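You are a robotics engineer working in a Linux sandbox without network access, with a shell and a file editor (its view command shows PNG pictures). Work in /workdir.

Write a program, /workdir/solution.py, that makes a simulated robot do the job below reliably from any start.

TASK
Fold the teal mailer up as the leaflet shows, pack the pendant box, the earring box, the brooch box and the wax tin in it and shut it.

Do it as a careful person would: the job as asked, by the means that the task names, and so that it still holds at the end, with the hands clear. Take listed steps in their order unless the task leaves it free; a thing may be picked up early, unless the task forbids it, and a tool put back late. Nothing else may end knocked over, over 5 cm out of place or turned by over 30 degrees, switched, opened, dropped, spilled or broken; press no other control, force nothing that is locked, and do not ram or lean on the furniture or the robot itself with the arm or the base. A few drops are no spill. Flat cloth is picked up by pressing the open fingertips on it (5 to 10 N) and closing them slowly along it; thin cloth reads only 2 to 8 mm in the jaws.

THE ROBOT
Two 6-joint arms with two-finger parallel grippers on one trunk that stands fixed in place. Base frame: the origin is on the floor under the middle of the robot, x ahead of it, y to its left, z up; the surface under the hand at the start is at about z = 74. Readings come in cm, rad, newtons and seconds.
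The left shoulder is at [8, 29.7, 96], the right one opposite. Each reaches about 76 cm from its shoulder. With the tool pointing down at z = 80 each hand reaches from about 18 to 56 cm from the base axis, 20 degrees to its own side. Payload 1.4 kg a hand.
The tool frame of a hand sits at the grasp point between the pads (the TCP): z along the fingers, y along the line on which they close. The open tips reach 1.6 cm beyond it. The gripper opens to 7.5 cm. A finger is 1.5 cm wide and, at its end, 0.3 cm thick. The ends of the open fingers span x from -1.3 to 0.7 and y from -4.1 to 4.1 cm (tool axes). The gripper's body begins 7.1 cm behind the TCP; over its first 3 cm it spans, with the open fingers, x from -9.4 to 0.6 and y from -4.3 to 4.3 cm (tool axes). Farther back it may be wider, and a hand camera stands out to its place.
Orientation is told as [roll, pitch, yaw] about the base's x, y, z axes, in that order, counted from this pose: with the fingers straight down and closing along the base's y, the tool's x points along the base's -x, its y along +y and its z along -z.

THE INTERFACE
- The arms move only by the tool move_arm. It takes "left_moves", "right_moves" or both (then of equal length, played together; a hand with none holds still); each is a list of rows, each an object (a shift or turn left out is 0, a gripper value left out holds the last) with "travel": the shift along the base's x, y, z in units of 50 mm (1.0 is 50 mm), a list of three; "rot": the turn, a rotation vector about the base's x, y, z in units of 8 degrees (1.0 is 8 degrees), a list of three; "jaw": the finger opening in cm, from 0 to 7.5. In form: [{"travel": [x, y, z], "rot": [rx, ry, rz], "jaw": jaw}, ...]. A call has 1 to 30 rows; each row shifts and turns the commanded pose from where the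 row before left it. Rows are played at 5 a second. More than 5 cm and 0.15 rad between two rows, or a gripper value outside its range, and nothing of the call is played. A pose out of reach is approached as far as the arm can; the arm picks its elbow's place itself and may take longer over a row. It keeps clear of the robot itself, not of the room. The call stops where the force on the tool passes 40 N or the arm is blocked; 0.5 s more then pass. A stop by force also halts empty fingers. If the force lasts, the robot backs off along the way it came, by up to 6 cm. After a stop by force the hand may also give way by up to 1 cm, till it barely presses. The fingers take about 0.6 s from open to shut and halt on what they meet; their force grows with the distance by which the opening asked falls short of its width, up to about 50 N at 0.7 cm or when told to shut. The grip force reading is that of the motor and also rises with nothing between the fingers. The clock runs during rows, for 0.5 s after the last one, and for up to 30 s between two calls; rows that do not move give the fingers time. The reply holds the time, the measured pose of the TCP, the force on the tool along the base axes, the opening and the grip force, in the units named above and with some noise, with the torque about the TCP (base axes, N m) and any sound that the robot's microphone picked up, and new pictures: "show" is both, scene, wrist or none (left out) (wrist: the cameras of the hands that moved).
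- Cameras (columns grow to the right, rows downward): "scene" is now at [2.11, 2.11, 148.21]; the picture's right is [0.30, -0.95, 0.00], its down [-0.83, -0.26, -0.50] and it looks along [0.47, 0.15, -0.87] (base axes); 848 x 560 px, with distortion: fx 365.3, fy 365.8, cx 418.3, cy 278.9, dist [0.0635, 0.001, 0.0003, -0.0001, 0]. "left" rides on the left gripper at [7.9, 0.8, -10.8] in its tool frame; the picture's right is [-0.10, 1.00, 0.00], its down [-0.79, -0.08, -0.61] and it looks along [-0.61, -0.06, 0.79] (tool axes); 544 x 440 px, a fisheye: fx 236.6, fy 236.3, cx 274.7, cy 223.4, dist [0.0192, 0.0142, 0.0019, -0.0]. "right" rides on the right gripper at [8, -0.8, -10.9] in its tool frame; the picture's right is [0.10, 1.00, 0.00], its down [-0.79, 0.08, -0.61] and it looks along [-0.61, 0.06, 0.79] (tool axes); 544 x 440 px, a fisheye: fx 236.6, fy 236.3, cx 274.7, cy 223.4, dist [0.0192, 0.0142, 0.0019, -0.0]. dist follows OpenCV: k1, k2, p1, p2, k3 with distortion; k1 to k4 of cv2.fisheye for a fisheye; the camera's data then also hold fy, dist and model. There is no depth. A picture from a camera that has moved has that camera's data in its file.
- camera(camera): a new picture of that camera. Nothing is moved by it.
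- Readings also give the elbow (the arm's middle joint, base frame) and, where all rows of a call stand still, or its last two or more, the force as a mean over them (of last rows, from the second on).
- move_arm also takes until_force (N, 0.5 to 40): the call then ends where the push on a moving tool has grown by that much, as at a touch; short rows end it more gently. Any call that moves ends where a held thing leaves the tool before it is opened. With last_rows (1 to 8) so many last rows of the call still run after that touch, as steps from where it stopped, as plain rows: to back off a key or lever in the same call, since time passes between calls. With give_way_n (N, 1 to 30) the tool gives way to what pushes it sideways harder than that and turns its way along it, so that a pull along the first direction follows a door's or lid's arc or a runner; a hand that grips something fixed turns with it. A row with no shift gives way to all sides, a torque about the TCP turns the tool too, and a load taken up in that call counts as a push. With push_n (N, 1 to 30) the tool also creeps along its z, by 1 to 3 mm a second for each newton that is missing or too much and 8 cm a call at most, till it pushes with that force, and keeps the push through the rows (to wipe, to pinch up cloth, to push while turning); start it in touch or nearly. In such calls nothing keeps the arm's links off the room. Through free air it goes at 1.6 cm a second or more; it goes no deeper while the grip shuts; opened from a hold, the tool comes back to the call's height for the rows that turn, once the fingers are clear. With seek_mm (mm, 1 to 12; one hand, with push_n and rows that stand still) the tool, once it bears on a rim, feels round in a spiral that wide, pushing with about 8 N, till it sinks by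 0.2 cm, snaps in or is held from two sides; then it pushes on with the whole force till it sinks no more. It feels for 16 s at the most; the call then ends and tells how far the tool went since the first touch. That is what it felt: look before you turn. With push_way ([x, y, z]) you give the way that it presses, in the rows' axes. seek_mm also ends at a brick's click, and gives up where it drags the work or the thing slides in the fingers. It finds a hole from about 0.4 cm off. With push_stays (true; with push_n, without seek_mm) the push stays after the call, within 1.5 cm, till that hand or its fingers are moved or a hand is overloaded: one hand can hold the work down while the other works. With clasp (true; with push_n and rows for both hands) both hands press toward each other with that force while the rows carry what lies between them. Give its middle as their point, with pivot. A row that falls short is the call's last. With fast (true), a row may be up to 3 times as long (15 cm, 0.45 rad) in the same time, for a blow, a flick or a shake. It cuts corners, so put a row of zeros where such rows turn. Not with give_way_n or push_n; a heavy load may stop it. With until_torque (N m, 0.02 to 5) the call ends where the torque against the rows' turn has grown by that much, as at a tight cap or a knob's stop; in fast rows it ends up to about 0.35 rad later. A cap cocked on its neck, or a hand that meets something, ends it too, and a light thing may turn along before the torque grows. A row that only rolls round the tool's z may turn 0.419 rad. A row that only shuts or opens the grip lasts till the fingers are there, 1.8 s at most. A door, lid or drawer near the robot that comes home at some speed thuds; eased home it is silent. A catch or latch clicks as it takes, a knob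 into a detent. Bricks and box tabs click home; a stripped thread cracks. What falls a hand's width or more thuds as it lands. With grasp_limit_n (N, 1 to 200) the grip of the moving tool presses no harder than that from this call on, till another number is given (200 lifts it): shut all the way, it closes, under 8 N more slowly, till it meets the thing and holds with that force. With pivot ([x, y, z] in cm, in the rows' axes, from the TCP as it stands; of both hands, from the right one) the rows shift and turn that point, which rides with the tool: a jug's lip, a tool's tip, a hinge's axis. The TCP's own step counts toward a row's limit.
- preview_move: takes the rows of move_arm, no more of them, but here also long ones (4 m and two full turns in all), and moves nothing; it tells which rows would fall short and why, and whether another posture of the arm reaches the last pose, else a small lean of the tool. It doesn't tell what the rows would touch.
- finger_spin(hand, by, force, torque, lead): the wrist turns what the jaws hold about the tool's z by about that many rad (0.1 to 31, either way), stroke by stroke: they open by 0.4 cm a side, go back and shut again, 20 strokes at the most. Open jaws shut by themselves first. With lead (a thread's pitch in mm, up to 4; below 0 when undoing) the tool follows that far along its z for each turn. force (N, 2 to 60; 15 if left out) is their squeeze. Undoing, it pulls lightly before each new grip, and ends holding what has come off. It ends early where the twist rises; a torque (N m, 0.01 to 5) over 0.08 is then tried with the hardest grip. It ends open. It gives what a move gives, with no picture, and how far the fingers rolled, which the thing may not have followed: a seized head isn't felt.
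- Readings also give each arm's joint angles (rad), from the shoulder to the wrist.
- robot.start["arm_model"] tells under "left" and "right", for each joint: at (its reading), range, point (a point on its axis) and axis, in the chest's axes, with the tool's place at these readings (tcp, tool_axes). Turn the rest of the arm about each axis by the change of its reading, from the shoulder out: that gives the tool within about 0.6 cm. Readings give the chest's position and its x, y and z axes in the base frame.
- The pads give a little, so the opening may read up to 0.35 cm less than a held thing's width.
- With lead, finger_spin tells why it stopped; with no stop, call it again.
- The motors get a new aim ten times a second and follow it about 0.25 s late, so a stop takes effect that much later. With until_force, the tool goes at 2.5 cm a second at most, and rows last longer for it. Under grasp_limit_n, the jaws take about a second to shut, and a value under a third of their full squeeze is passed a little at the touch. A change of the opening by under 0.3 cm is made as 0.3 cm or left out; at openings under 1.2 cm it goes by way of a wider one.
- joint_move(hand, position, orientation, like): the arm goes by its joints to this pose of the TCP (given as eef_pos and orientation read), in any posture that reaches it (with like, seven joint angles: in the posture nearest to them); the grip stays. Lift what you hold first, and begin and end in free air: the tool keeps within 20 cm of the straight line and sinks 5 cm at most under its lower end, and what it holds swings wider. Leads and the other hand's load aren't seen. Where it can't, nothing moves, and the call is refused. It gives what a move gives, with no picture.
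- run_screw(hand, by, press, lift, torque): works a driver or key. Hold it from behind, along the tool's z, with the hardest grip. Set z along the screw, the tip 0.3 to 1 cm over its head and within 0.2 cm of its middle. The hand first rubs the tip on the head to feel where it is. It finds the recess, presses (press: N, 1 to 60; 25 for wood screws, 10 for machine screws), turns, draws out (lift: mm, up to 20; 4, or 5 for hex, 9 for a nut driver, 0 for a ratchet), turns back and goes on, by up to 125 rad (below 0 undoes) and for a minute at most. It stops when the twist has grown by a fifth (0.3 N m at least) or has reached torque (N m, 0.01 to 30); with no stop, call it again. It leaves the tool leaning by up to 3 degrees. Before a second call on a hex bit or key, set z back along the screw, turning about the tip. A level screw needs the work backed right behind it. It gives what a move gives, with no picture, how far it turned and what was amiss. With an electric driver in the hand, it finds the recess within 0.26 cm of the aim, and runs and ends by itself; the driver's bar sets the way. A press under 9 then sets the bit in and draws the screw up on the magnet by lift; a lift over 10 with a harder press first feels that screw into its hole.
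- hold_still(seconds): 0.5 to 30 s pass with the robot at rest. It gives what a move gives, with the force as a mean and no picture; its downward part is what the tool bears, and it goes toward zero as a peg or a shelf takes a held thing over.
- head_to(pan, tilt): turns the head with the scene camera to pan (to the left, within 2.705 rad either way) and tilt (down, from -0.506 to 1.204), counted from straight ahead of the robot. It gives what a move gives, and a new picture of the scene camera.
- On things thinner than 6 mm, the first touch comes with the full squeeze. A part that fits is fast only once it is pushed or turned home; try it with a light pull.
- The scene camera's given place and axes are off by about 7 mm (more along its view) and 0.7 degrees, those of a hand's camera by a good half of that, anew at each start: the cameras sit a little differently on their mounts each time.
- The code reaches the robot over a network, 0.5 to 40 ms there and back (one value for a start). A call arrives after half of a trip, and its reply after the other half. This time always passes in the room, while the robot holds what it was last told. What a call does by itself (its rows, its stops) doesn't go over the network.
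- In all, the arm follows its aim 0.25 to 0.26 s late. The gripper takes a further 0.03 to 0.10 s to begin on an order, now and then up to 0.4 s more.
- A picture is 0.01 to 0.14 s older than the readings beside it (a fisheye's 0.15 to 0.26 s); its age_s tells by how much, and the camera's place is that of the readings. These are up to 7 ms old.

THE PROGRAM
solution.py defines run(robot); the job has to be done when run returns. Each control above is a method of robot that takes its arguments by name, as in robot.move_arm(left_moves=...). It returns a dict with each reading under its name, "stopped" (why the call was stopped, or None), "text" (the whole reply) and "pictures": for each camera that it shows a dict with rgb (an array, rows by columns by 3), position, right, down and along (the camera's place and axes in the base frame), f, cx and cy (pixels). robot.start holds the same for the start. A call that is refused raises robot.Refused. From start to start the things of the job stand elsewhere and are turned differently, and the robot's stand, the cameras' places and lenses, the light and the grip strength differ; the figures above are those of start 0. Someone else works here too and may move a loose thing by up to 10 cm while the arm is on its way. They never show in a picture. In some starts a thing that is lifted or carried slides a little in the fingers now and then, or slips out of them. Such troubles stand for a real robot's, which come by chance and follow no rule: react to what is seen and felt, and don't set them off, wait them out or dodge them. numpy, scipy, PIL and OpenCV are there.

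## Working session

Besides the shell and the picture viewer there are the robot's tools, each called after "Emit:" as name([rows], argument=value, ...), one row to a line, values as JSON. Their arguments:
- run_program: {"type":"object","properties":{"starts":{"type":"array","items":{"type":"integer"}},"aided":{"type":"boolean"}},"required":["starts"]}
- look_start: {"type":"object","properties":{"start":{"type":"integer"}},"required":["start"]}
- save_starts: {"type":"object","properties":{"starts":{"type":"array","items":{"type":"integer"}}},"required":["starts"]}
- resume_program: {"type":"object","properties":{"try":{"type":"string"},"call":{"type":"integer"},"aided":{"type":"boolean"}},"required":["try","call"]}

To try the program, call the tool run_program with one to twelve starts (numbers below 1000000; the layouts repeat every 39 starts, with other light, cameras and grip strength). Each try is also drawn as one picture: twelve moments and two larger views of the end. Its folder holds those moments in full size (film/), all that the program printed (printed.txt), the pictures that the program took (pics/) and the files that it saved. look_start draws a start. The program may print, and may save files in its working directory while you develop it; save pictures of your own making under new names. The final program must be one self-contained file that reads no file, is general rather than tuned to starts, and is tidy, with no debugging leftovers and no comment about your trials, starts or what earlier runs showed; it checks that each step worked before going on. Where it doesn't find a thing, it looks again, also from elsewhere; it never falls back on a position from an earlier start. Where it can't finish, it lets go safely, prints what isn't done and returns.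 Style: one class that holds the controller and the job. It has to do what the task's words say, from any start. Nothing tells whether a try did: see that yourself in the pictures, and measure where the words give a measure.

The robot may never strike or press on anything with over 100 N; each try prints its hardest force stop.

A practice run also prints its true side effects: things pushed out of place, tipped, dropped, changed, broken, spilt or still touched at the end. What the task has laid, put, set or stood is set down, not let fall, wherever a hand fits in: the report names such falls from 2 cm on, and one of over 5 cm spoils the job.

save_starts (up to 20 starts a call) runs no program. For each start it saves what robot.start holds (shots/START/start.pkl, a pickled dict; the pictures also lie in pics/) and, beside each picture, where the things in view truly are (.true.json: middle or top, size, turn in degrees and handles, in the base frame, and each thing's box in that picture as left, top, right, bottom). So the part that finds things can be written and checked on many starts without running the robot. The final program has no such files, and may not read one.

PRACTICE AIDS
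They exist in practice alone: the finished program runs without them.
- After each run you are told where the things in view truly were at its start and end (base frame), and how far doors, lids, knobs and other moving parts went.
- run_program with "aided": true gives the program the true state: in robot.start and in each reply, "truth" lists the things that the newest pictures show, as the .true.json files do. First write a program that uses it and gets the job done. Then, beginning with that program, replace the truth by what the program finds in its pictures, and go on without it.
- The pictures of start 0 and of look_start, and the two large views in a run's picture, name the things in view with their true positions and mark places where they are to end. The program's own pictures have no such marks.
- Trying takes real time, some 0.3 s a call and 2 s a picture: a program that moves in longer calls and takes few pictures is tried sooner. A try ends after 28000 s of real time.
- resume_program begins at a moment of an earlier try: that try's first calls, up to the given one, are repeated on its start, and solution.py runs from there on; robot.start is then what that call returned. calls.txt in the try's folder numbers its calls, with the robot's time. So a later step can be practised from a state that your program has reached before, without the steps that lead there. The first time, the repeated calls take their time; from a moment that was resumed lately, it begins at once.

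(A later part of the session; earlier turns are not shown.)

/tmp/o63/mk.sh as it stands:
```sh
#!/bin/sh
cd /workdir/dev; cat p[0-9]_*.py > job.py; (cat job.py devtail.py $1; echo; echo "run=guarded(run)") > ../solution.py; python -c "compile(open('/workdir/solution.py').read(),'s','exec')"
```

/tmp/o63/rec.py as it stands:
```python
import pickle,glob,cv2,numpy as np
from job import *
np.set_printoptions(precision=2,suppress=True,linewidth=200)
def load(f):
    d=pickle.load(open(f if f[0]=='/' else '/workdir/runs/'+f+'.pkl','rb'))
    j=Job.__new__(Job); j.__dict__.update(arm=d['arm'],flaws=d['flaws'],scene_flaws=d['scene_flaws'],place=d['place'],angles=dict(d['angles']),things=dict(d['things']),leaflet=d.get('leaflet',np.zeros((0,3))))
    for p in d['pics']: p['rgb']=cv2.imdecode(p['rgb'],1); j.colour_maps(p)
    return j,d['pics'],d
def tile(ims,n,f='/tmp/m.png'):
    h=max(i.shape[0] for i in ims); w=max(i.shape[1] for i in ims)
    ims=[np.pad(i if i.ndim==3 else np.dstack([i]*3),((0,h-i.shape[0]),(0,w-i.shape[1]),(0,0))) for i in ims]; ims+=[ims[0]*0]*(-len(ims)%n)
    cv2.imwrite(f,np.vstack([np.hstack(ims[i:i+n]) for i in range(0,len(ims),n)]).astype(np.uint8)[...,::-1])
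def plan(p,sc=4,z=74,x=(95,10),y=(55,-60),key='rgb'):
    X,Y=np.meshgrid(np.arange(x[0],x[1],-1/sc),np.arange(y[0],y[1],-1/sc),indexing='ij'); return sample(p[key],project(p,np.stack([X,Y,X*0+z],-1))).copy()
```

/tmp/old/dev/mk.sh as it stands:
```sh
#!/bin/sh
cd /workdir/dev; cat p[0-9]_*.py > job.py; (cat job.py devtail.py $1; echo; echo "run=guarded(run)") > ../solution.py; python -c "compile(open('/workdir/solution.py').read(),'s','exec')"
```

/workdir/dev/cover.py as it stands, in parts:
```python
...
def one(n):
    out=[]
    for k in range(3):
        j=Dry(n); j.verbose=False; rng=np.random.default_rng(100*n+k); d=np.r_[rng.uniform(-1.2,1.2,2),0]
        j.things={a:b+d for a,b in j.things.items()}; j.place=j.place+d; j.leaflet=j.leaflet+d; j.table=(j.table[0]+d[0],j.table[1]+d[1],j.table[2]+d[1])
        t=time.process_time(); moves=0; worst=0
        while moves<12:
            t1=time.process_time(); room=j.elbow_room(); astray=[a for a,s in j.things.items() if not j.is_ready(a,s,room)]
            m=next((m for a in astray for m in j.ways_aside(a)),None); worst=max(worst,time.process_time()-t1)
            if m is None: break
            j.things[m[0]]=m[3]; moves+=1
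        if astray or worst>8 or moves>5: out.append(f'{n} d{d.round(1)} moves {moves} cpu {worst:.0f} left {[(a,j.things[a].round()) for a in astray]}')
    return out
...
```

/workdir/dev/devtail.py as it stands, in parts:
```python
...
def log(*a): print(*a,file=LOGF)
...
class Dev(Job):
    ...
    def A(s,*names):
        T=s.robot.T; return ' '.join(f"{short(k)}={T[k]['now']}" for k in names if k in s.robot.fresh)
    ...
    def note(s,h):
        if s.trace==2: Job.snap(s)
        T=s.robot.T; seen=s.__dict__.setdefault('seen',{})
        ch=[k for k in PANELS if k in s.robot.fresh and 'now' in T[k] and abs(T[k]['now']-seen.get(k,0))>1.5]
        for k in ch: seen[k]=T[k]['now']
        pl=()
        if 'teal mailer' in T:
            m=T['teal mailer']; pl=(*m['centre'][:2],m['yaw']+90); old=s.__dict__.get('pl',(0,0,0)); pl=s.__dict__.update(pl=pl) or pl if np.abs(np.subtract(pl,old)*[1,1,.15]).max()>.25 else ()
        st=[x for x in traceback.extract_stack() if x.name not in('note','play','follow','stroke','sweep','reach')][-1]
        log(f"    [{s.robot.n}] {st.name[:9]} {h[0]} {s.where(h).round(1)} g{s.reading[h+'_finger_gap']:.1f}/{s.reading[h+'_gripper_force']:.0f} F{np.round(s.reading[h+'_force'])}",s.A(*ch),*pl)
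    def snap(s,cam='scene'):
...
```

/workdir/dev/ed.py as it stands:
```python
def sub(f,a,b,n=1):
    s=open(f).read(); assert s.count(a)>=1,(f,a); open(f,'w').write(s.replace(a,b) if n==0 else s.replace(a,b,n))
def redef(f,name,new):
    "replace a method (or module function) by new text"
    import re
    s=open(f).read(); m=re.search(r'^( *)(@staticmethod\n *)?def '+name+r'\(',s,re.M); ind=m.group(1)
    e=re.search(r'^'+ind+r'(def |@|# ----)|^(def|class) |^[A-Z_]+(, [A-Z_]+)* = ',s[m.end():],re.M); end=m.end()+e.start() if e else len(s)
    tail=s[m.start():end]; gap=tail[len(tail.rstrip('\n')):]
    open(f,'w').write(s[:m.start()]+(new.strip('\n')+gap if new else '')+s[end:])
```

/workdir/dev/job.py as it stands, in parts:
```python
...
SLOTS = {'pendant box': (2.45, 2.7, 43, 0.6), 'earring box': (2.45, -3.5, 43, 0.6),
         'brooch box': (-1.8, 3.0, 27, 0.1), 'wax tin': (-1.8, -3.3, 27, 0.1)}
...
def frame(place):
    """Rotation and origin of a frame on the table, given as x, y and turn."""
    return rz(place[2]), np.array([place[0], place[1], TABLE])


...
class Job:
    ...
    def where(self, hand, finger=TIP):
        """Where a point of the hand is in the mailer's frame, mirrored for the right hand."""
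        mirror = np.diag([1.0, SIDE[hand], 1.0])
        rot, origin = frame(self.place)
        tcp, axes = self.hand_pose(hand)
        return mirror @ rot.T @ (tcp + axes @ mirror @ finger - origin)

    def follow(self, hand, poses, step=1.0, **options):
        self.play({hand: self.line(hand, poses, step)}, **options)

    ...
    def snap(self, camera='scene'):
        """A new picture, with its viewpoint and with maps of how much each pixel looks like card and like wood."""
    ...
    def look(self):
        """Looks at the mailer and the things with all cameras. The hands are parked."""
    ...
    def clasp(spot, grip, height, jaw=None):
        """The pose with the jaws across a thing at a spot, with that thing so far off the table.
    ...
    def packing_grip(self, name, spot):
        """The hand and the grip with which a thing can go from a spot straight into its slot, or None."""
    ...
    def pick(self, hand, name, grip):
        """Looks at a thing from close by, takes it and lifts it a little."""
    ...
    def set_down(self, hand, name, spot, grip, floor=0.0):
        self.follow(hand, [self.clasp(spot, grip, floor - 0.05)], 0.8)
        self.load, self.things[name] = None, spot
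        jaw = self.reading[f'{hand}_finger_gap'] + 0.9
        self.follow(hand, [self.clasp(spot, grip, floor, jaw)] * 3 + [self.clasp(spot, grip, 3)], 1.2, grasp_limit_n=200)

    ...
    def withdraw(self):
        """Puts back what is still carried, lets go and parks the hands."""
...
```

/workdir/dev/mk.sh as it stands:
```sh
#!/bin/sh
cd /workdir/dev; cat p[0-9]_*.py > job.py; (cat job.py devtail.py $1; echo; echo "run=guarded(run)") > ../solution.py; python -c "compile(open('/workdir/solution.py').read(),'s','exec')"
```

Emit:
resume_program(try="067_start17", call=390, aided=true)

```text
start 17: the program ran to its end; ended at 1165 s after 132 calls; force stops 0; side effects: none; picture: runs/069_start17/film.png
truly, at the start (base frame, cm): teal mailer middle [28.9, 11.1, 74.1], turned -119.0 degrees; pendant box middle [22.5, 32.1, 74.9], turned 115.0 degrees; teal mailer inside top [29.2, 10.9, 74.3], turned -119.0 degrees; earring box middle [42.9, -29.2, 74.9], turned -37.0 degrees; brooch box middle [32.9, -21.6, 74.9], turned 106.0 degrees; wax tin middle [29.9, 33.5, 74.8], turned -177.0 degrees; teal mailer left inner wall middle [37.2, 26.4, 74.1], turned to -0.0 degrees (shut 90.0, open 0.0); teal mailer left wall top middle [35.8, 23.8, 74.1], turned to -0.0 degrees (shut 90.0, open 0.0); teal mailer left outer wall middle [34.4, 21.2, 74.1], turned to -0.0 degrees (shut 90.0, open 0.0); teal mailer left front ear middle [27.3, 24.2, 74.1], turned to -0.0 degrees (shut 90.0, open 0.0); teal mailer right back ear middle [30.5, -2.0, 74.1], turned to 0.0 degrees (shut 90.0, open 0.0); teal mailer right wall top middle [22.0, -1.6, 74.1], turned to -0.0 degrees (shut 90.0, open 0.0); teal mailer right outer wall middle [23.4, 1.0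, 74.1], turned to -0.0 degrees (shut 90.0, open 0.0); teal mailer right inner wall middle [20.6, -4.1, 74.1], turned to -0.0 degrees (shut 90.0, open 0.0); teal mailer left back ear middle [40.7, 16.9, 74.1], turned to 0.0 degrees (shut 90.0, open 0.0); teal mailer right lid wing middle [37.9, -4.7, 74.1], turned to 0.0 degrees (shut 90.0, open 0.0)
truly, at the end (base frame, cm): teal mailer middle [51.9, 28.0, 74.1], turned -156.0 degrees; pendant box middle [53.9, 27.2, 75.2], turned 30.0 degrees; teal mailer inside top [52.1, 27.6, 74.3], turned -156.0 degrees; earring box middle [48.8, 23.2, 75.2], turned -155.0 degrees; brooch box middle [39.0, 39.9, 74.9], turned 90.0 degrees; wax tin middle [36.5, 29.7, 74.8], turned 171.0 degrees; teal mailer right wall top middle [44.1, 24.6, 79.4], turned to 91.2 degrees (shut 90.0, open 0.0); teal mailer right lid wing middle [45.1, 19.7, 84.5], turned to -1.4 degrees (shut 90.0, open 0.0); teal mailer right outer wall middle [43.8, 24.4, 76.8], turned to 89.5 degrees (shut 90.0, open 0.0); teal mailer tuck flap middle [53.7, 24.0, 91.7], turned to -0.4 degrees (shut 90.0, open 0.0); teal mailer front wall middle [49.8, 32.7, 76.8], turned to 89.4 degrees (shut 90.0, open 0.0); teal mailer lid middle [53.9, 23.6, 84.4], turned to 4.1 degrees (shut 90.0, open 0.0); teal mailer back wall middle [54.0, 23.3, 76.8], turned to 89.8 degrees (shut 90.0, open 0.0); teal mailer left wall top middle [59.7, 31.4, 79.4], turned to 92.0 degrees (shut 90.0, open 0.0); teal mailer left inner wall middle [59.4, 31.3, 76.9], turned to 87.2 degrees (shut 90.0, open 0.0); teal mailer left lid wing middle [62.5, 27.8, 84.5], turned to 13.0 degrees (shut 90.0, open 0.0)
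truly, parts that move: teal mailer left inner wall turns from 90 (shut) to 0 (open) degrees: -0 at the start, -0 to 87.2 on the way, 87.2 at the end; teal mailer left wall top turns from 90 (shut) to 0 (open) degrees: -0 at the start, -0 to 92 on the way, 92 at the end; teal mailer left outer wall turns from 90 (shut) to 0 (open) degrees: -0 at the start, -0 to 89.5 on the way, 89.5 at the end; teal mailer left front ear turns from 90 (shut) to 0 (open) degrees: -0 at the start, -0 to 89.4 on the way, 89.4 at the end; teal mailer right back ear turns from 90 (shut) to 0 (open) degrees: 0 at the start, 0 to 89.4 on the way, 89.4 at the end; teal mailer right wall top turns from 90 (shut) to 0 (open) degrees: -0 at the start, -0 to 94.4 on the way, 91.2 at the end; teal mailer right outer wall turns from 90 (shut) to 0 (open) degrees: -0 at the start, -0 to 89.5 on the way, 89.5 at the end; teal mailer right inner wall turns from 90 (shut) to 0 (open) degrees: -0 at the start, -0 to 88.1 on the way, 88.1 at the end
While trying to lay the things ready: the brooch box is not where it was.
Not done: lay the things ready, and all that follows it (the mailer cannot be made out).
```

```bash
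cd /workdir/dev; cut -c1-220 ../runs/069_start17/log.txt; cat /tmp/all.txt | tr '\n' ';'
```

```text
27 lay the things ready #2
  wrist pendant box was [ 21.8  32.9 116.2] got [ 21.5  32.8 116.3] true [ 22.5  33.  116.5]
   [405] t970 P[41.9  0.   2.9] err [0.6 0.4 0.3] |  | BAD Linner 94/87, Rinner 91/85, earr [1.4 0.3 0.9], broo [1.6 0.5 1.6], wax  [-0.6  0.6  0. ] | fit 0.089 cpu 4
28 lay the things ready #3
  wrist earring box was [ 44.3 -28.  145.5] got [ 44.1 -27.9 145.1] true [ 42.9 -28.3 -35.5]
   [420] t995 P[41.9  0.   2.8] err [0.6 0.4 0.3] |  | BAD Linner 94/87, Rinner 91/85, pend [-0.6  0.4 -0.3], earr [1.4 0.3 0.6], broo [1.6 0.5 0.8], wax  [-0.6  0.5  0. ] | fit 0.089 cpu 4
29 pack the pendant box
  wrist pendant box was [ 40.2  35.  125.2] got [ 40.1  35.  124.6] true [ 40.8  34.6 125.5]
   [436] t1025 P[42.  -0.1  2.9] err [0.5 0.4 0.2] |  | BAD Linner 94/87, Rinner 91/85, earr [1.4 0.3 0.4], broo [1.6 0.6 1. ], wax  [-0.5  0.7  0. ] | fit 0.119 cpu 2
30 pack the earring box
  wrist earring box was [ 44.  -29.5  89.9] got [ 43.7 -29.5  91.4] true [ 42.6 -29.8 -90.5]
   [452] t1052 P[42.  -0.2  3.4] err [0.6 0.3 0.2] |  | BAD Linner 94/87, Rinner 91/85, earr [ 0.7  0.4 -0.8], broo [1.6 0.6 1. ], wax  [-0.6  0.6  0. ] | fit 0.117 cpu 2
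31 pack the brooch box
  wrist brooch box was [ 50.2 -34.9  90.6] got [ 49.9 -35.   90.4] true [ 48.6 -35.5  89.5]
   [472] t1087 P[ 44.5  14.9 -18. ] err [0.1 0.5 0.2] |  | BAD Linner 94/87 | fit 0.134 cpu 8
32 lay the things ready #4
  wrist wax tin was [ 47.9  31.  -28.4] got [48.1 31.1 17.2] true [ 48.4  30.4 173.5]
   [487] t1108 P[ 44.6  14.9 -18. ] err [0.1 0.5 0.1] |  | BAD Linner 94/87 | fit 0.132 cpu 2
33 lay the things ready #5
  wrist brooch box was [40.2  2.5 94. ] got None true [39.8  2.2 93.5]
  TROUBLE the brooch box is not where it was set_aside:1333 > pick:1297
   [495] t1121 P[ 44.5  14.9 -17.7] err [0.1 0.5 0.4] |  | BAD Linner 94/87 | fit 0.130 cpu 2
34 lay the things ready #6
  wrist brooch box was [40.2  2.5 94. ] got [40.4  2.2 90.8] true [39.8  2.2 93.5]
39: aside 2 push 4 ;40: aside 3 push 1 ;41: aside 4 push 3 ;42: aside 4 push 1 ;43: aside 3 push 2 Not done: pack the wax tin, and all that follows it (5 tries have failed).;    pack the wax tin TROUBLE no hand gets at the wax tin pack:1340 ;44: aside 3 push 1 ;45: aside 4 push 3 ;46: aside 4 push 3 ;47: aside 3 push 4 ;    push the mailer into place [ 32.7   1.7 -14.9] r spare*10 0.3@park:540;;48: aside 4 push 2 ;49: aside 3 push 9 ;50: aside 4 push 1 ;51: aside 2 push 2 ;52: aside 4 push 3 ;53: aside 2 push 3 ;54: aside 4 push 3 ;55: aside 4 push 2 ;56: aside 4 push 8 ;57: aside 4 push 1 ;58: aside 3 push 3 ;59: aside 3 push 2 ;60: aside 2 push 2 ;61: aside 4 push 3 ;62: aside 3 push 4 ;63: aside 3 push 2 ;64: aside 4 push 2 ;65: aside 4 push 1 ;66: aside 4 push 2 ;67: aside 3 push 6 ;68: aside 4 push 5 ;69: aside 4 push 1 ;70: aside 2 push 1 ;71: aside 4 push 3 ;72: aside 4 push 0 ;73: aside 4 push 9 ;74: aside 4 push 2 ;75: aside 3 push 3 ;76: aside 4 push 3 ;77: aside 2 push 4 ;
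```

View /workdir/runs/069_start17/film.png

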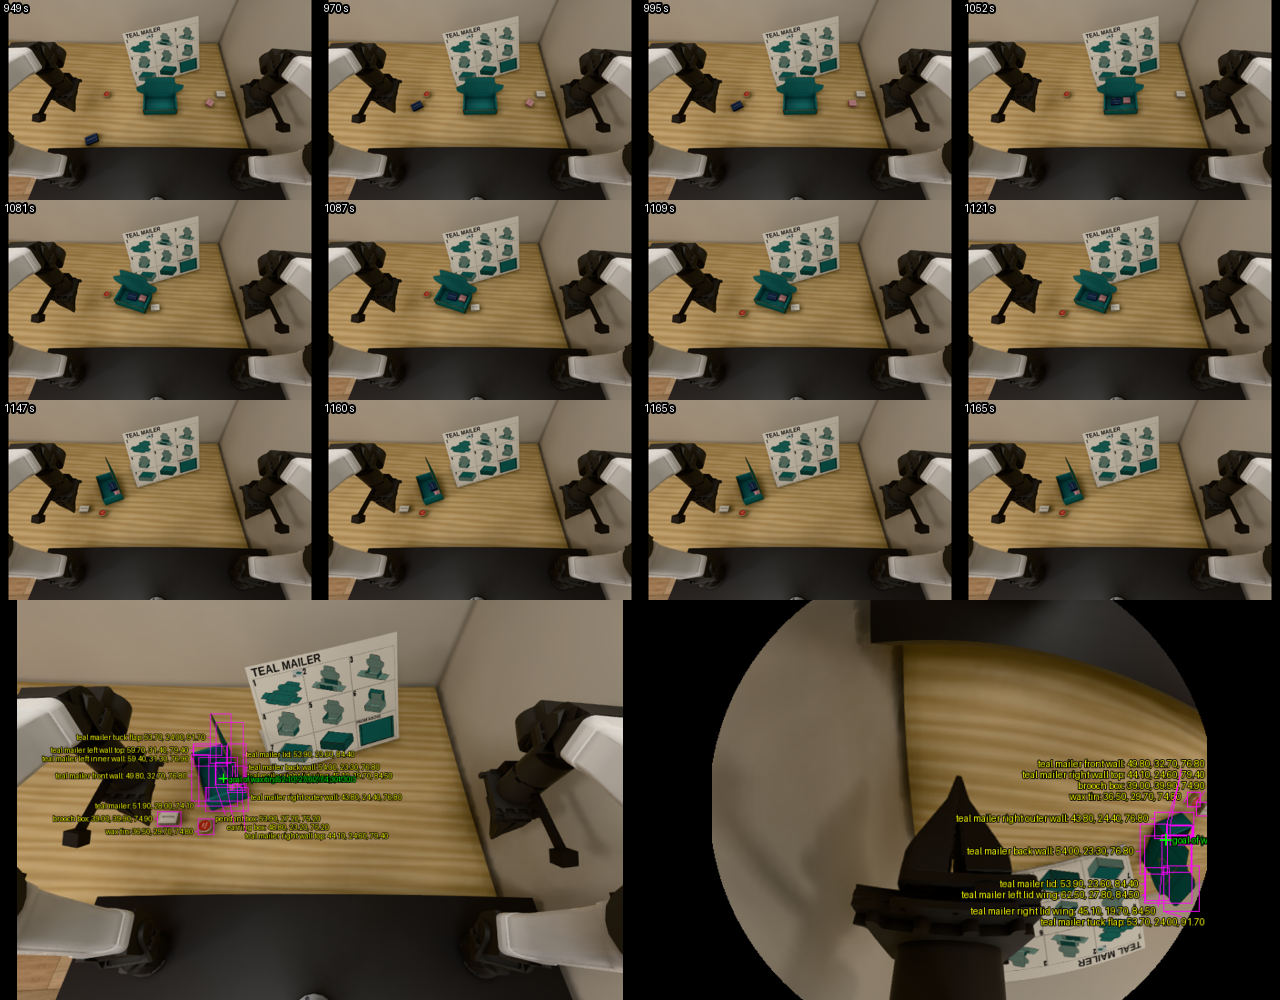

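```bash
cd /workdir/dev; cat > e3.py <<'E'
def run(robot):
    j=Dev(robot,'069_start17/s30'); j.trust=0; name='brooch box'
    hand,grip=j.packing_grip(name,j.things[name]); print(hand,grip)
    def rep(tag):
        j.snap(); T=j.robot.T; print(tag,j.where(hand,np.array([.7,0,1.6])).round(1),'thing',T[name]['centre'],'mailer',T['teal mailer']['centre'],T['teal mailer']['yaw'],j.reading[hand+'_force'],j.A('lid','right wing'))
    j.pick(hand,name,grip); rep('picked')
    u,v=SLOTS[name][:2]; rot,origin=frame(j.place)
    S=lambda u,v:np.r_[(origin+rot@[u,v,0])[:2],j.place[2]-grip[0]]
    j.follow(hand,[j.clasp(S(-3,-20),grip,2.8),j.clasp(S(-3,-20),grip,6.6)],2); rep('gate')
    for v in (-16,-14,-12,-10,-8,-5):
        j.follow(hand,[j.clasp(S(-2.8,v),grip,6.6)],2); rep(v)
E
./mk.sh e3.py
```

```text
(no output)
```

Emit:
resume_program(try="069_start17", call=452, aided=true)

```text
start 17: the program ran to its end; ended at 1063 s after 7 calls; force stops 0; side effects: none; picture: runs/070_start17/film.png
truly, at the start (base frame, cm): teal mailer middle [28.9, 11.1, 74.1], turned -119.0 degrees; pendant box middle [22.5, 32.1, 74.9], turned 115.0 degrees; teal mailer inside top [29.2, 10.9, 74.3], turned -119.0 degrees; earring box middle [42.9, -29.2, 74.9], turned -37.0 degrees; brooch box middle [32.9, -21.6, 74.9], turned 106.0 degrees; wax tin middle [29.9, 33.5, 74.8], turned -177.0 degrees; teal mailer left inner wall middle [37.2, 26.4, 74.1], turned to -0.0 degrees (shut 90.0, open 0.0); teal mailer left wall top middle [35.8, 23.8, 74.1], turned to -0.0 degrees (shut 90.0, open 0.0); teal mailer left outer wall middle [34.4, 21.2, 74.1], turned to -0.0 degrees (shut 90.0, open 0.0); teal mailer left front ear middle [27.3, 24.2, 74.1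], turned to -0.0 degrees (shut 90.0, open 0.0); teal mailer right back ear middle [30.5, -2.0, 74.1], turned to 0.0 degrees (shut 90.0, open 0.0); teal mailer right wall top middle [22.0, -1.6, 74.1], turned to -0.0 degrees (shut 90.0, open 0.0); teal mailer right outer wall middle [23.4, 1.0, 74.1], turned to -0.0 degrees (shut 90.0, open 0.0); teal mailer right inner wall middle [20.6, -4.1, 74.1], turned to -0.0 degrees (shut 90.0, open 0.0); teal mailer left back ear middle [40.7, 16.9, 74.1], turned to 0.0 degrees (shut 90.0, open 0.0); teal mailer right lid wing middle [37.9, -4.7, 74.1], turned to 0.0 degrees (shut 90.0, open 0.0)
truly, at the end (base frame, cm): teal mailer middle [42.4, -0.8, 74.1], turned -90.0 degrees; pendant box middle [44.7, 1.6, 75.2], turned 90.0 degrees; teal mailer inside top [42.8, -0.8, 74.3], turned -90.0 degrees; earring box middle [44.8, -4.5, 75.2], turned -90.0 degrees; brooch box middle [48.7, -36.1, 74.9], turned 89.0 degrees; wax tin middle [48.4, 29.5, 74.8], turned 172.0 degrees; teal mailer right lid wing middle [47.4, -10.4, 84.5], turned to 0.0 degrees (shut 90.0, open 0.0); teal mailer right outer wall middle [42.4, -9.7, 76.8], turned to 89.5 degrees (shut 90.0, open 0.0); teal mailer right wall top middle [42.4, -9.3, 79.4], turned to 94.4 degrees (shut 90.0, open 0.0); teal mailer right inner wall middle [42.4, -8.9, 76.8], turned to 84.8 degrees (shut 90.0, open 0.0); teal mailer left lid wing middle [47.0, 8.7, 84.5], turned to 13.0 degrees (shut 90.0, open 0.0); teal mailer left wall top middle [42.4, 7.7, 79.4], turned to 92.0 degrees (shut 90.0, open 0.0); teal mailer left outer wall middle [42.4, 8.0, 76.8], turned to 89.5 degrees (shut 90.0, open 0.0); teal mailer left inner wall middle [42.4, 7.3, 76.9], turned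 to 87.2 degrees (shut 90.0, open 0.0); teal mailer back wall middle [47.6, -0.8, 76.8], turned to 89.3 degrees (shut 90.0, open 0.0); teal mailer lid middle [47.4, -0.8, 84.4], turned to 2.8 degrees (shut 90.0, open 0.0)
truly, parts that move: teal mailer left inner wall turns from 90 (shut) to 0 (open) degrees: -0 at the start, -0 to 87.2 on the way, 87.2 at the end; teal mailer left wall top turns from 90 (shut) to 0 (open) degrees: -0 at the start, -0 to 92 on the way, 92 at the end; teal mailer left outer wall turns from 90 (shut) to 0 (open) degrees: -0 at the start, -0 to 89.5 on the way, 89.5 at the end; teal mailer left front ear turns from 90 (shut) to 0 (open) degrees: -0 at the start, -0 to -0 on the way, -0 at the end; teal mailer right back ear turns from 90 (shut) to 0 (open) degrees: 0 at the start, 0 to 0 on the way, 0 at the end; teal mailer right wall top turns from 90 (shut) to 0 (open) degrees: -0 at the start, -0 to 94.4 on the way, 94.4 at the end; teal mailer right outer wall turns from 90 (shut) to 0 (open) degrees: -0 at the start, -0 to 89.5 on the way, 89.5 at the end; teal mailer right inner wall turns from 90 (shut) to 0 (open) degrees: -0 at the start, -0 to 84.8 on the way, 84.8 at the end
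right (-90, 27, 0.1)
TROUBLE a move was cut short (stopped in row 3 (right hand): the held thing left the tool; the com run:1634 > pick:1306 > follow:486 > play:1619 > play:433
```

```bash
cd /workdir/dev; cat ../runs/070_start17/log.txt | cut -c1-330; python - <<'E'
from ed import *
sub('e3.py',"    j.pick(hand,name,grip); rep('picked')","""    for k in range(3):
        try: j.pick(hand,name,grip); break
        except Trouble as e: print(e); j.withdraw(); j.look()
    rep('picked')""")
E
./mk.sh e3.py; grep -n "^45[2-9]\|^46[0-9]" ../runs/069_start17/calls.txt | cut -c1-200 | head -20
```

```text
  wrist brooch box was [ 50.2 -34.9  90.6] got [ 50.  -35.   90.4] true [ 48.6 -35.5  89.5]
  [459] pick stopped in row 3 (right hand): the held thing left the tool; the commanded pose is now the measured one [-0.6, -0.1, 0.6] [2.3, -0.9, -1.5]
452:452 1052.3 s camera
453:453 1056.8 s move_arm
454:454 1057.8 s hold_still
455:455 1057.8 s camera
456:456 1059.1 s move_arm
457:457 1060.4 s move_arm
458:458 1063.7 s move_arm
459:459 1064.8 s move_arm
460:460 1070.4 s move_arm
461:461 1071.9 s move_arm
462:462 1073.8 s move_arm
463:463 1077.4 s move_arm
464:464 1079.7 s move_arm
465:465 1080.7 s hold_still
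466:466 1080.7 s camera
467:467 1080.8 s camera
468:468 1080.8 s camera
469:469 1087.0 s hold_still
```

Emit:
resume_program(try="069_start17", call=452, aided=true)

```text
start 17: the program ran to its end; ended at 1112 s after 48 calls; force stops 0; side effects: brooch box is still touched; picture: runs/071_start17/film.png
truly, at the start (base frame, cm): teal mailer middle [28.9, 11.1, 74.1], turned -119.0 degrees; pendant box middle [22.5, 32.1, 74.9], turned 115.0 degrees; teal mailer inside top [29.2, 10.9, 74.3], turned -119.0 degrees; earring box middle [42.9, -29.2, 74.9], turned -37.0 degrees; brooch box middle [32.9, -21.6, 74.9], turned 106.0 degrees; wax tin middle [29.9, 33.5, 74.8], turned -177.0 degrees; teal mailer left inner wall middle [37.2, 26.4, 74.1], turned to -0.0 degrees (shut 90.0, open 0.0); teal mailer left wall top middle [35.8, 23.8, 74.1], turned to -0.0 degrees (shut 90.0, open 0.0); teal mailer left outer wall middle [34.4, 21.2, 74.1], turned to -0.0 degrees (shut 90.0, open 0.0); teal mailer left front ear middle [27.3, 24.2, 74.1], turned to -0.0 degrees (shut 90.0, open 0.0); teal mailer right back ear middle [30.5, -2.0, 74.1], turned to 0.0 degrees (shut 90.0, open 0.0); teal mailer right wall top middle [22.0, -1.6, 74.1], turned to -0.0 degrees (shut 90.0, open 0.0); teal mailer right outer wall middle [23.4, 1.0, 74.1], turned to -0.0 degrees (shut 90.0, open 0.0); teal mailer right inner wall middle [20.6, -4.1, 74.1], turned to -0.0 degrees (shut 90.0, open 0.0); teal mailer left back ear middle [40.7, 16.9, 74.1], turned to 0.0 degrees (shut 90.0, open 0.0); teal mailer right lid wing middle [37.9, -4.7, 74.1], turned to 0.0 degrees (shut 90.0, open 0.0)
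truly, at the end (base frame, cm): teal mailer middle [42.4, -0.8, 74.1], turned -90.0 degrees; pendant box middle [44.7, 1.6, 75.2], turned 90.0 degrees; teal mailer inside top [42.8, -0.8, 74.3], turned -90.0 degrees; earring box middle [44.8, -4.5, 75.2], turned -90.0 degrees; brooch box middle [39.8, -5.8, 81.3], turned 90.0 degrees; wax tin middle [48.4, 29.5, 74.8], turned 172.0 degrees; teal mailer right wall top middle [42.4, -9.3, 79.4], turned to 94.4 degrees (shut 90.0, open 0.0); teal mailer right inner wall middle [42.4, -8.9, 76.8], turned to 84.8 degrees (shut 90.0, open 0.0); teal mailer right outer wall middle [42.4, -9.7, 76.8], turned to 89.5 degrees (shut 90.0, open 0.0); teal mailer front wall middle [37.2, -0.8, 76.8], turned to 89.3 degrees (shut 90.0, open 0.0); teal mailer right lid wing middle [47.4, -10.4, 84.5], turned to 0.0 degrees (shut 90.0, open 0.0); teal mailer lid middle [47.4, -0.8, 84.4], turned to 2.8 degrees (shut 90.0, open 0.0); teal mailer back wall middle [47.6, -0.8, 76.8], turned to 89.3 degrees (shut 90.0, open 0.0); teal mailer tuck flap middle [47.2, -0.8, 91.7], turned to -0.9 degrees (shut 90.0, open 0.0); teal mailer left wall top middle [42.4, 7.7, 79.4], turned to 92.0 degrees (shut 90.0, open 0.0); teal mailer left inner wall middle [42.4, 7.3, 76.9], turned to 87.2 degrees (shut 90.0, open 0.0)
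truly, parts that move: teal mailer left inner wall turns from 90 (shut) to 0 (open) degrees: -0 at the start, -0 to 87.2 on the way, 87.2 at the end; teal mailer left wall top turns from 90 (shut) to 0 (open) degrees: -0 at the start, -0 to 92 on the way, 92 at the end; teal mailer left outer wall turns from 90 (shut) to 0 (open) degrees: -0 at the start, -0 to 89.5 on the way, 89.5 at the end; teal mailer left front ear turns from 90 (shut) to 0 (open) degrees: -0 at the start, -0 to -0 on the way, -0 at the end; teal mailer right back ear turns from 90 (shut) to 0 (open) degrees: 0 at the start, 0 to 0 on the way, 0 at the end; teal mailer right wall top turns from 90 (shut) to 0 (open) degrees: -0 at the start, -0 to 94.4 on the way, 94.4 at the end; teal mailer right outer wall turns from 90 (shut) to 0 (open) degrees: -0 at the start, -0 to 89.5 on the way, 89.5 at the end; teal mailer right inner wall turns from 90 (shut) to 0 (open) degrees: -0 at the start, -0 to 84.8 on the way, 84.8 at the end
right (-90, 27, 0.1)
the jaws missed the brooch box
a move was cut short (stopped in row 3 (right hand): the held thing left the tool; the commanded pose is now the measured one)
picked [ 5.8 35.   3. ] thing [48.5, -35.6, 77.5] mailer [42.4, -0.8, 74.1] -90.0 [-0.9, 1.2, -1.5] lid=2.8 Rwing=0.0
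gate [-3. 20.  7.] thing [39.6, -20.6, 81.4] mailer [42.4, -0.8, 74.1] -90.0 [0.4, 0.5, -1.8] lid=2.8 Rwing=0.0
-16 [-3. 16.  7.] thing [39.7, -16.8, 81.5] mailer [42.4, -0.8, 74.1] -90.0 [-0.7, -0.8, -0.7] lid=2.8 Rwing=0.0
-14 [-2.8 14.   7. ] thing [39.9, -14.8, 81.5] mailer [42.4, -0.8, 74.1] -90.0 [-1.9, -1.5, 0.3] lid=2.8 Rwing=0.0
-12 [-2.9 12.   7.2] thing [39.9, -12.8, 81.6] mailer [42.4, -0.8, 74.1] -90.0 [0.5, -0.3, -0.1] lid=2.8 Rwing=0.0
-10 [-3.   9.9  7. ] thing [39.8, -10.7, 81.4] mailer [42.4, -0.8, 74.1] -90.0 [-0.9, -1.0, 0.0] lid=2.8 Rwing=0.0
-8 [-3.1  8.1  6.8] thing [39.7, -8.9, 81.2] mailer [42.4, -0.8, 74.1] -90.0 [-2.1, -1.2, 0.5] lid=2.8 Rwing=0.0
-5 [-3.   5.   6.9] thing [39.8, -5.8, 81.3] mailer [42.4, -0.8, 74.1] -90.0 [-1.7, -1.6, 0.0] lid=2.8 Rwing=0.0
```

```bash
cd /workdir/dev; cat ../runs/071_start17/log.txt | cut -c1-230; tail -n +453 ../runs/071_start17/calls.txt | head -16 | tr '\n' ';'; echo; tail -n +453 ../runs/070_start17/calls.txt | tr '\n' ';'; grep -h "left the tool" ../runs/06[5-9]*/log.txt | cut -c1-100
```

```text
  wrist brooch box was [ 50.2 -34.9  90.6] got [ 50.  -35.   90.7] true [ 48.6 -35.5  89.5]
   [464] t1070 P[43.   0.5  1.5] err [ 0.6  0.4 -0. ] |  | BAD Linner 94/87, Rinner 91/85, earr [ 0.7  0.5 -0.2], broo [1.6 0.5 0.7], wax  [-0.5  0.6  0. ] | fit 0.121 cpu 4
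  wrist brooch box was [ 50.3 -34.8  91.2] got [ 50.1 -34.8  91. ] true [ 48.7 -35.3  90.5]
  [471] pick stopped in row 3 (right hand): the held thing left the tool; the commanded pose is now the measured one [-1.0, -0.5, -0.3] [1.7, -0.8, -0.2]
   [478] t1092 P[43.   0.5  1.6] err [0.6 0.4 0. ] |  | BAD Linner 94/87, Rinner 91/85, earr [ 0.6  0.5 -0.5], broo [1.6 0.5 0. ], wax  [-0.5  0.7  0. ] | fit 0.125 cpu 2
  wrist brooch box was [ 50.3 -34.4  91.6] got [ 50.1 -34.4  92. ] true [ 48.7 -34.9  91.5]
453 1054.9 s move_arm;454 1056.0 s hold_still;455 1056.0 s camera;456 1057.3 s move_arm;457 1058.6 s move_arm;458 1064.5 s move_arm;459 1066.0 s move_arm;460 1069.2 s move_arm;461 1070.2 s hold_still;462 1070.2 s camera;463 1070.2 s camera;464 1070.2 s camera;465 1076.7 s move_arm;466 1077.7 s hold_still;467 1077.8 s camera;468 1079.0 s move_arm;
453 1054.9 s move_arm;454 1056.0 s hold_still;455 1056.0 s camera;456 1057.3 s move_arm;457 1058.6 s move_arm;458 1061.9 s move_arm;459 1062.8 s move_arm;
```

```bash
cd /workdir/dev; cat > e3.py <<'E'
def run(robot):
    j=Dev(robot,'069_start17/s30'); j.trust=0; name='brooch box'; j.look()
    for k in range(6):
        hand,grip=j.packing_grip(name,j.things[name]); j.trace=1
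        try:
            j.pick(hand,name,grip); j.snap(); log('  thing',j.robot.T[name]['centre']); j.set_down(hand,name,j.things[name],grip)
        except Trouble as e: log(str(e)[:60])
        j.trace=0; j.withdraw(); j.look()
E
./mk.sh e3.py; sed -i 's/log(f"    \[{s.robot.n}\] {st.name\[:9\]}/log(f"    [{s.robot.n}] t{s.reading["t"]:.1f} {st.name[:9]}/' devtail.py; ./mk.sh e3.py
```

```text
(no output)
```

Emit:
resume_program(try="069_start17", call=452, aided=true)

```text
start 17: the program ran to its end; ended at 1174 s after 91 calls; force stops 0; side effects: none; picture: runs/072_start17/film.png
truly, at the start (base frame, cm): teal mailer middle [28.9, 11.1, 74.1], turned -119.0 degrees; pendant box middle [22.5, 32.1, 74.9], turned 115.0 degrees; teal mailer inside top [29.2, 10.9, 74.3], turned -119.0 degrees; earring box middle [42.9, -29.2, 74.9], turned -37.0 degrees; brooch box middle [32.9, -21.6, 74.9], turned 106.0 degrees; wax tin middle [29.9, 33.5, 74.8], turned -177.0 degrees; teal mailer left inner wall middle [37.2, 26.4, 74.1], turned to -0.0 degrees (shut 90.0, open 0.0); teal mailer left wall top middle [35.8, 23.8, 74.1], turned to -0.0 degrees (shut 90.0, open 0.0); teal mailer left outer wall middle [34.4, 21.2, 74.1], turned to -0.0 degrees (shut 90.0, open 0.0); teal mailer left front ear middle [27.3, 24.2, 74.1], turned to -0.0 degrees (shut 90.0, open 0.0); teal mailer right back ear middle [30.5, -2.0, 74.1], turned to 0.0 degrees (shut 90.0, open 0.0); teal mailer right wall top middle [22.0, -1.6, 74.1], turned to -0.0 degrees (shut 90.0, open 0.0); teal mailer right outer wall middle [23.4, 1.0, 74.1], turned to -0.0 degrees (shut 90.0, open 0.0); teal mailer right inner wall middle [20.6, -4.1, 74.1], turned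 to -0.0 degrees (shut 90.0, open 0.0); teal mailer left back ear middle [40.7, 16.9, 74.1], turned to 0.0 degrees (shut 90.0, open 0.0); teal mailer right lid wing middle [37.9, -4.7, 74.1], turned to 0.0 degrees (shut 90.0, open 0.0)
truly, at the end (base frame, cm): teal mailer middle [42.4, -0.8, 74.1], turned -90.0 degrees; pendant box middle [44.7, 1.6, 75.2], turned 90.0 degrees; teal mailer inside top [42.8, -0.8, 74.3], turned -90.0 degrees; earring box middle [44.8, -4.5, 75.2], turned -90.0 degrees; brooch box middle [50.2, -34.9, 74.9], turned 90.0 degrees; wax tin middle [48.4, 29.5, 74.8], turned 172.0 degrees; teal mailer left lid wing middle [47.0, 8.7, 84.5], turned to 13.0 degrees (shut 90.0, open 0.0); teal mailer left wall top middle [42.4, 7.7, 79.4], turned to 92.0 degrees (shut 90.0, open 0.0); teal mailer right lid wing middle [47.4, -10.4, 84.5], turned to 0.0 degrees (shut 90.0, open 0.0); teal mailer right wall top middle [42.4, -9.3, 79.4], turned to 94.4 degrees (shut 90.0, open 0.0); teal mailer left outer wall middle [42.4, 8.0, 76.8], turned to 89.5 degrees (shut 90.0, open 0.0); teal mailer left inner wall middle [42.4, 7.3, 76.9], turned to 87.2 degrees (shut 90.0, open 0.0); teal mailer right outer wall middle [42.4, -9.7, 76.8], turned to 89.5 degrees (shut 90.0, open 0.0); teal mailer right inner wall middle [42.4, -8.9, 76.8], turned to 84.8 degrees (shut 90.0, open 0.0); teal mailer tuck flap middle [47.2, -0.8, 91.7], turned to -0.9 degrees (shut 90.0, open 0.0); teal mailer front wall middle [37.2, -0.8, 76.8], turned to 89.3 degrees (shut 90.0, open 0.0)
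truly, parts that move: teal mailer left inner wall turns from 90 (shut) to 0 (open) degrees: -0 at the start, -0 to 87.2 on the way, 87.2 at the end; teal mailer left wall top turns from 90 (shut) to 0 (open) degrees: -0 at the start, -0 to 92 on the way, 92 at the end; teal mailer left outer wall turns from 90 (shut) to 0 (open) degrees: -0 at the start, -0 to 89.5 on the way, 89.5 at the end; teal mailer left front ear turns from 90 (shut) to 0 (open) degrees: -0 at the start, -0 to -0 on the way, -0 at the end; teal mailer right back ear turns from 90 (shut) to 0 (open) degrees: 0 at the start, 0 to 0 on the way, 0 at the end; teal mailer right wall top turns from 90 (shut) to 0 (open) degrees: -0 at the start, -0 to 94.4 on the way, 94.4 at the end; teal mailer right outer wall turns from 90 (shut) to 0 (open) degrees: -0 at the start, -0 to 89.5 on the way, 89.5 at the end; teal mailer right inner wall turns from 90 (shut) to 0 (open) degrees: -0 at the start, -0 to 84.8 on the way, 84.8 at the end
```

```bash
cd /workdir/dev; grep -v "travel\|BAD" ../runs/072_start17/log.txt | cut -c1-130
```

```text
  wrist brooch box was [ 50.2 -34.9  90.1] got [ 49.9 -35.   90.3] true [ 48.6 -35.5  89.5]
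    [460] t1062.5 pick r [ 6.8 35.7  4.9] g7.0/0 F[1. 0. 1.] 
    [461] t1063.8 pick r [ 6.7 35.8  1.8] g7.0/0 F[ 0. -0.  1.] 
  [462] pick stopped in row 3 (right hand): the held thing left the tool; the commanded pose is now the measured one [0.1, -0.2, 0
    [463] t1068.6 pick r [ 7.6 35.7  1.6] g0.2/3 F[-2.  1. 12.] 
    [463] t1068.6 pick r [ 7.6 35.7  1.6] g0.2/3 F[-2.  1. 12.] 
the jaws missed the brooch box
  wrist brooch box was [ 50.4 -34.   91.2] got [ 50.2 -34.1  92.3] true [ 48.8 -34.6  91.5]
    [473] t1081.4 pick r [ 6.5 34.6  3.7] g7.0/0 F[-0. -0.  2.] 
    [474] t1082.7 pick r [ 6.5 34.7  0.7] g7.0/0 F[0. 0. 2.] 
    [475] t1086.0 pick r [ 6.5 34.7  0.7] g4.7/16 F[-2.  0.  0.] 
  [476] pick stopped in row 3 (right hand): the held thing left the tool; the commanded pose is now the measured one [-0.5, 0.8, 0
    [476] t1087.4 pick r [ 6.5 34.7  3.3] g3.6/0 F[-1.  0. -0.] 
a move was cut short (stopped in row 3 (right hand): the hel
  wrist brooch box was [ 50.4 -33.9  92.3] got [ 50.1 -33.9  92.3] true [ 48.8 -34.4  91.5]
    [487] t1100.7 pick r [ 6.7 34.6  3.6] g7.0/0 F[-1. -0.  1.] 
    [488] t1102.1 pick r [ 6.5 34.5  0.7] g7.0/0 F[-0.  1.  1.] 
    [489] t1105.4 pick r [ 6.5 34.5  0.6] g4.7/18 F[0. 0. 1.] 
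    [490] t1106.5 pick r [ 6.5 34.7  3.3] g4.7/17 F[ 0. -0. -2.] 
  thing [48.8, -35.2, 77.2]
    [492] t1107.9 set_down r [ 6.9 34.6  0.8] g4.7/16 F[-1.  0.  6.] 
    [493] t1109.6 set_down r [ 6.9 34.5  3.6] g5.6/0 F[ 3. -1. -1.] 
  wrist brooch box was [ 50.9 -33.8  92.3] got [ 50.6 -33.8  92.7] true [ 49.3 -34.4  91.5]
    [502] t1120.5 pick r [ 6.9 34.6  3.8] g7.0/0 F[2. 0. 1.] 
    [503] t1121.8 pick r [ 6.9 34.6  0.8] g7.0/0 F[ 1. -0.  0.] 
    [504] t1125.1 pick r [ 6.9 34.5  0.7] g4.7/17 F[-0. -0.  0.] 
    [505] t1126.3 pick r [ 6.9 34.6  3.5] g4.7/17 F[ 0.  0. -1.] 
  thing [49.3, -35.1, 77.6]
    [507] t1127.6 set_down r [ 7.2 34.6  0.7] g4.7/17 F[-3. -0.  1.] 
    [508] t1129.5 set_down r [ 7.3 34.6  3.5] g5.6/0 F[ 0.  1. -1.] 
  wrist brooch box was [ 51.1 -33.7  91.9] got [ 50.9 -33.7  92.7] true [ 49.6 -34.2  91.5]
    [517] t1140.7 pick r [ 7.  34.4  3.8] g7.0/0 F[-0. -1.  1.] 
    [518] t1142.0 pick r [ 7.1 34.5  0.9] g7.0/0 F[1. 0. 0.] 
    [519] t1145.3 pick r [ 7.1 34.5  0.8] g4.7/17 F[0. 0. 1.] 
    [520] t1146.5 pick r [ 7.3 34.4  3.5] g4.7/17 F[-1. -0. -1.] 
  thing [49.6, -35.0, 77.5]
    [522] t1147.8 set_down r [ 7.5 34.3  0.8] g4.7/16 F[-3. -0.  2.] 
    [523] t1149.7 set_down r [ 7.5 34.4  3.7] g5.6/0 F[ 3. -0. -1.] 
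  wrist brooch box was [ 51.3 -33.5  91.6] got [ 51.2 -33.6  92.9] true [ 49.9 -34.1  91.5]
    [532] t1161.1 pick r [ 7.5 34.2  3.6] g7.0/0 F[0. 1. 1.] 
    [533] t1162.4 pick r [ 7.3 34.3  0.8] g7.0/0 F[-1.  0.  1.] 
    [534] t1165.7 pick r [ 7.4 34.3  0.7] g4.7/16 F[-0. -1.  0.] 
    [535] t1166.8 pick r [ 7.5 34.4  3.4] g4.7/16 F[-1.  1. -2.] 
  thing [49.9, -34.9, 77.5]
    [537] t1168.2 set_down r [ 7.7 34.2  0.8] g4.7/16 F[ 0. -0.  1.] 
    [538] t1170.1 set_down r [ 7.6 34.3  3.5] g5.6/0 F[-0.  0. -1.] 
```

```bash
cd /workdir/dev; python vf.py 069_start17/rec30
```

```text
069 17/rec30 ok 0.117 2s [0.6 0.3 0.2] [-0.2 -1.7 -0.1 -0.8] Linner 94/87, Rinner 91/85 | 
```

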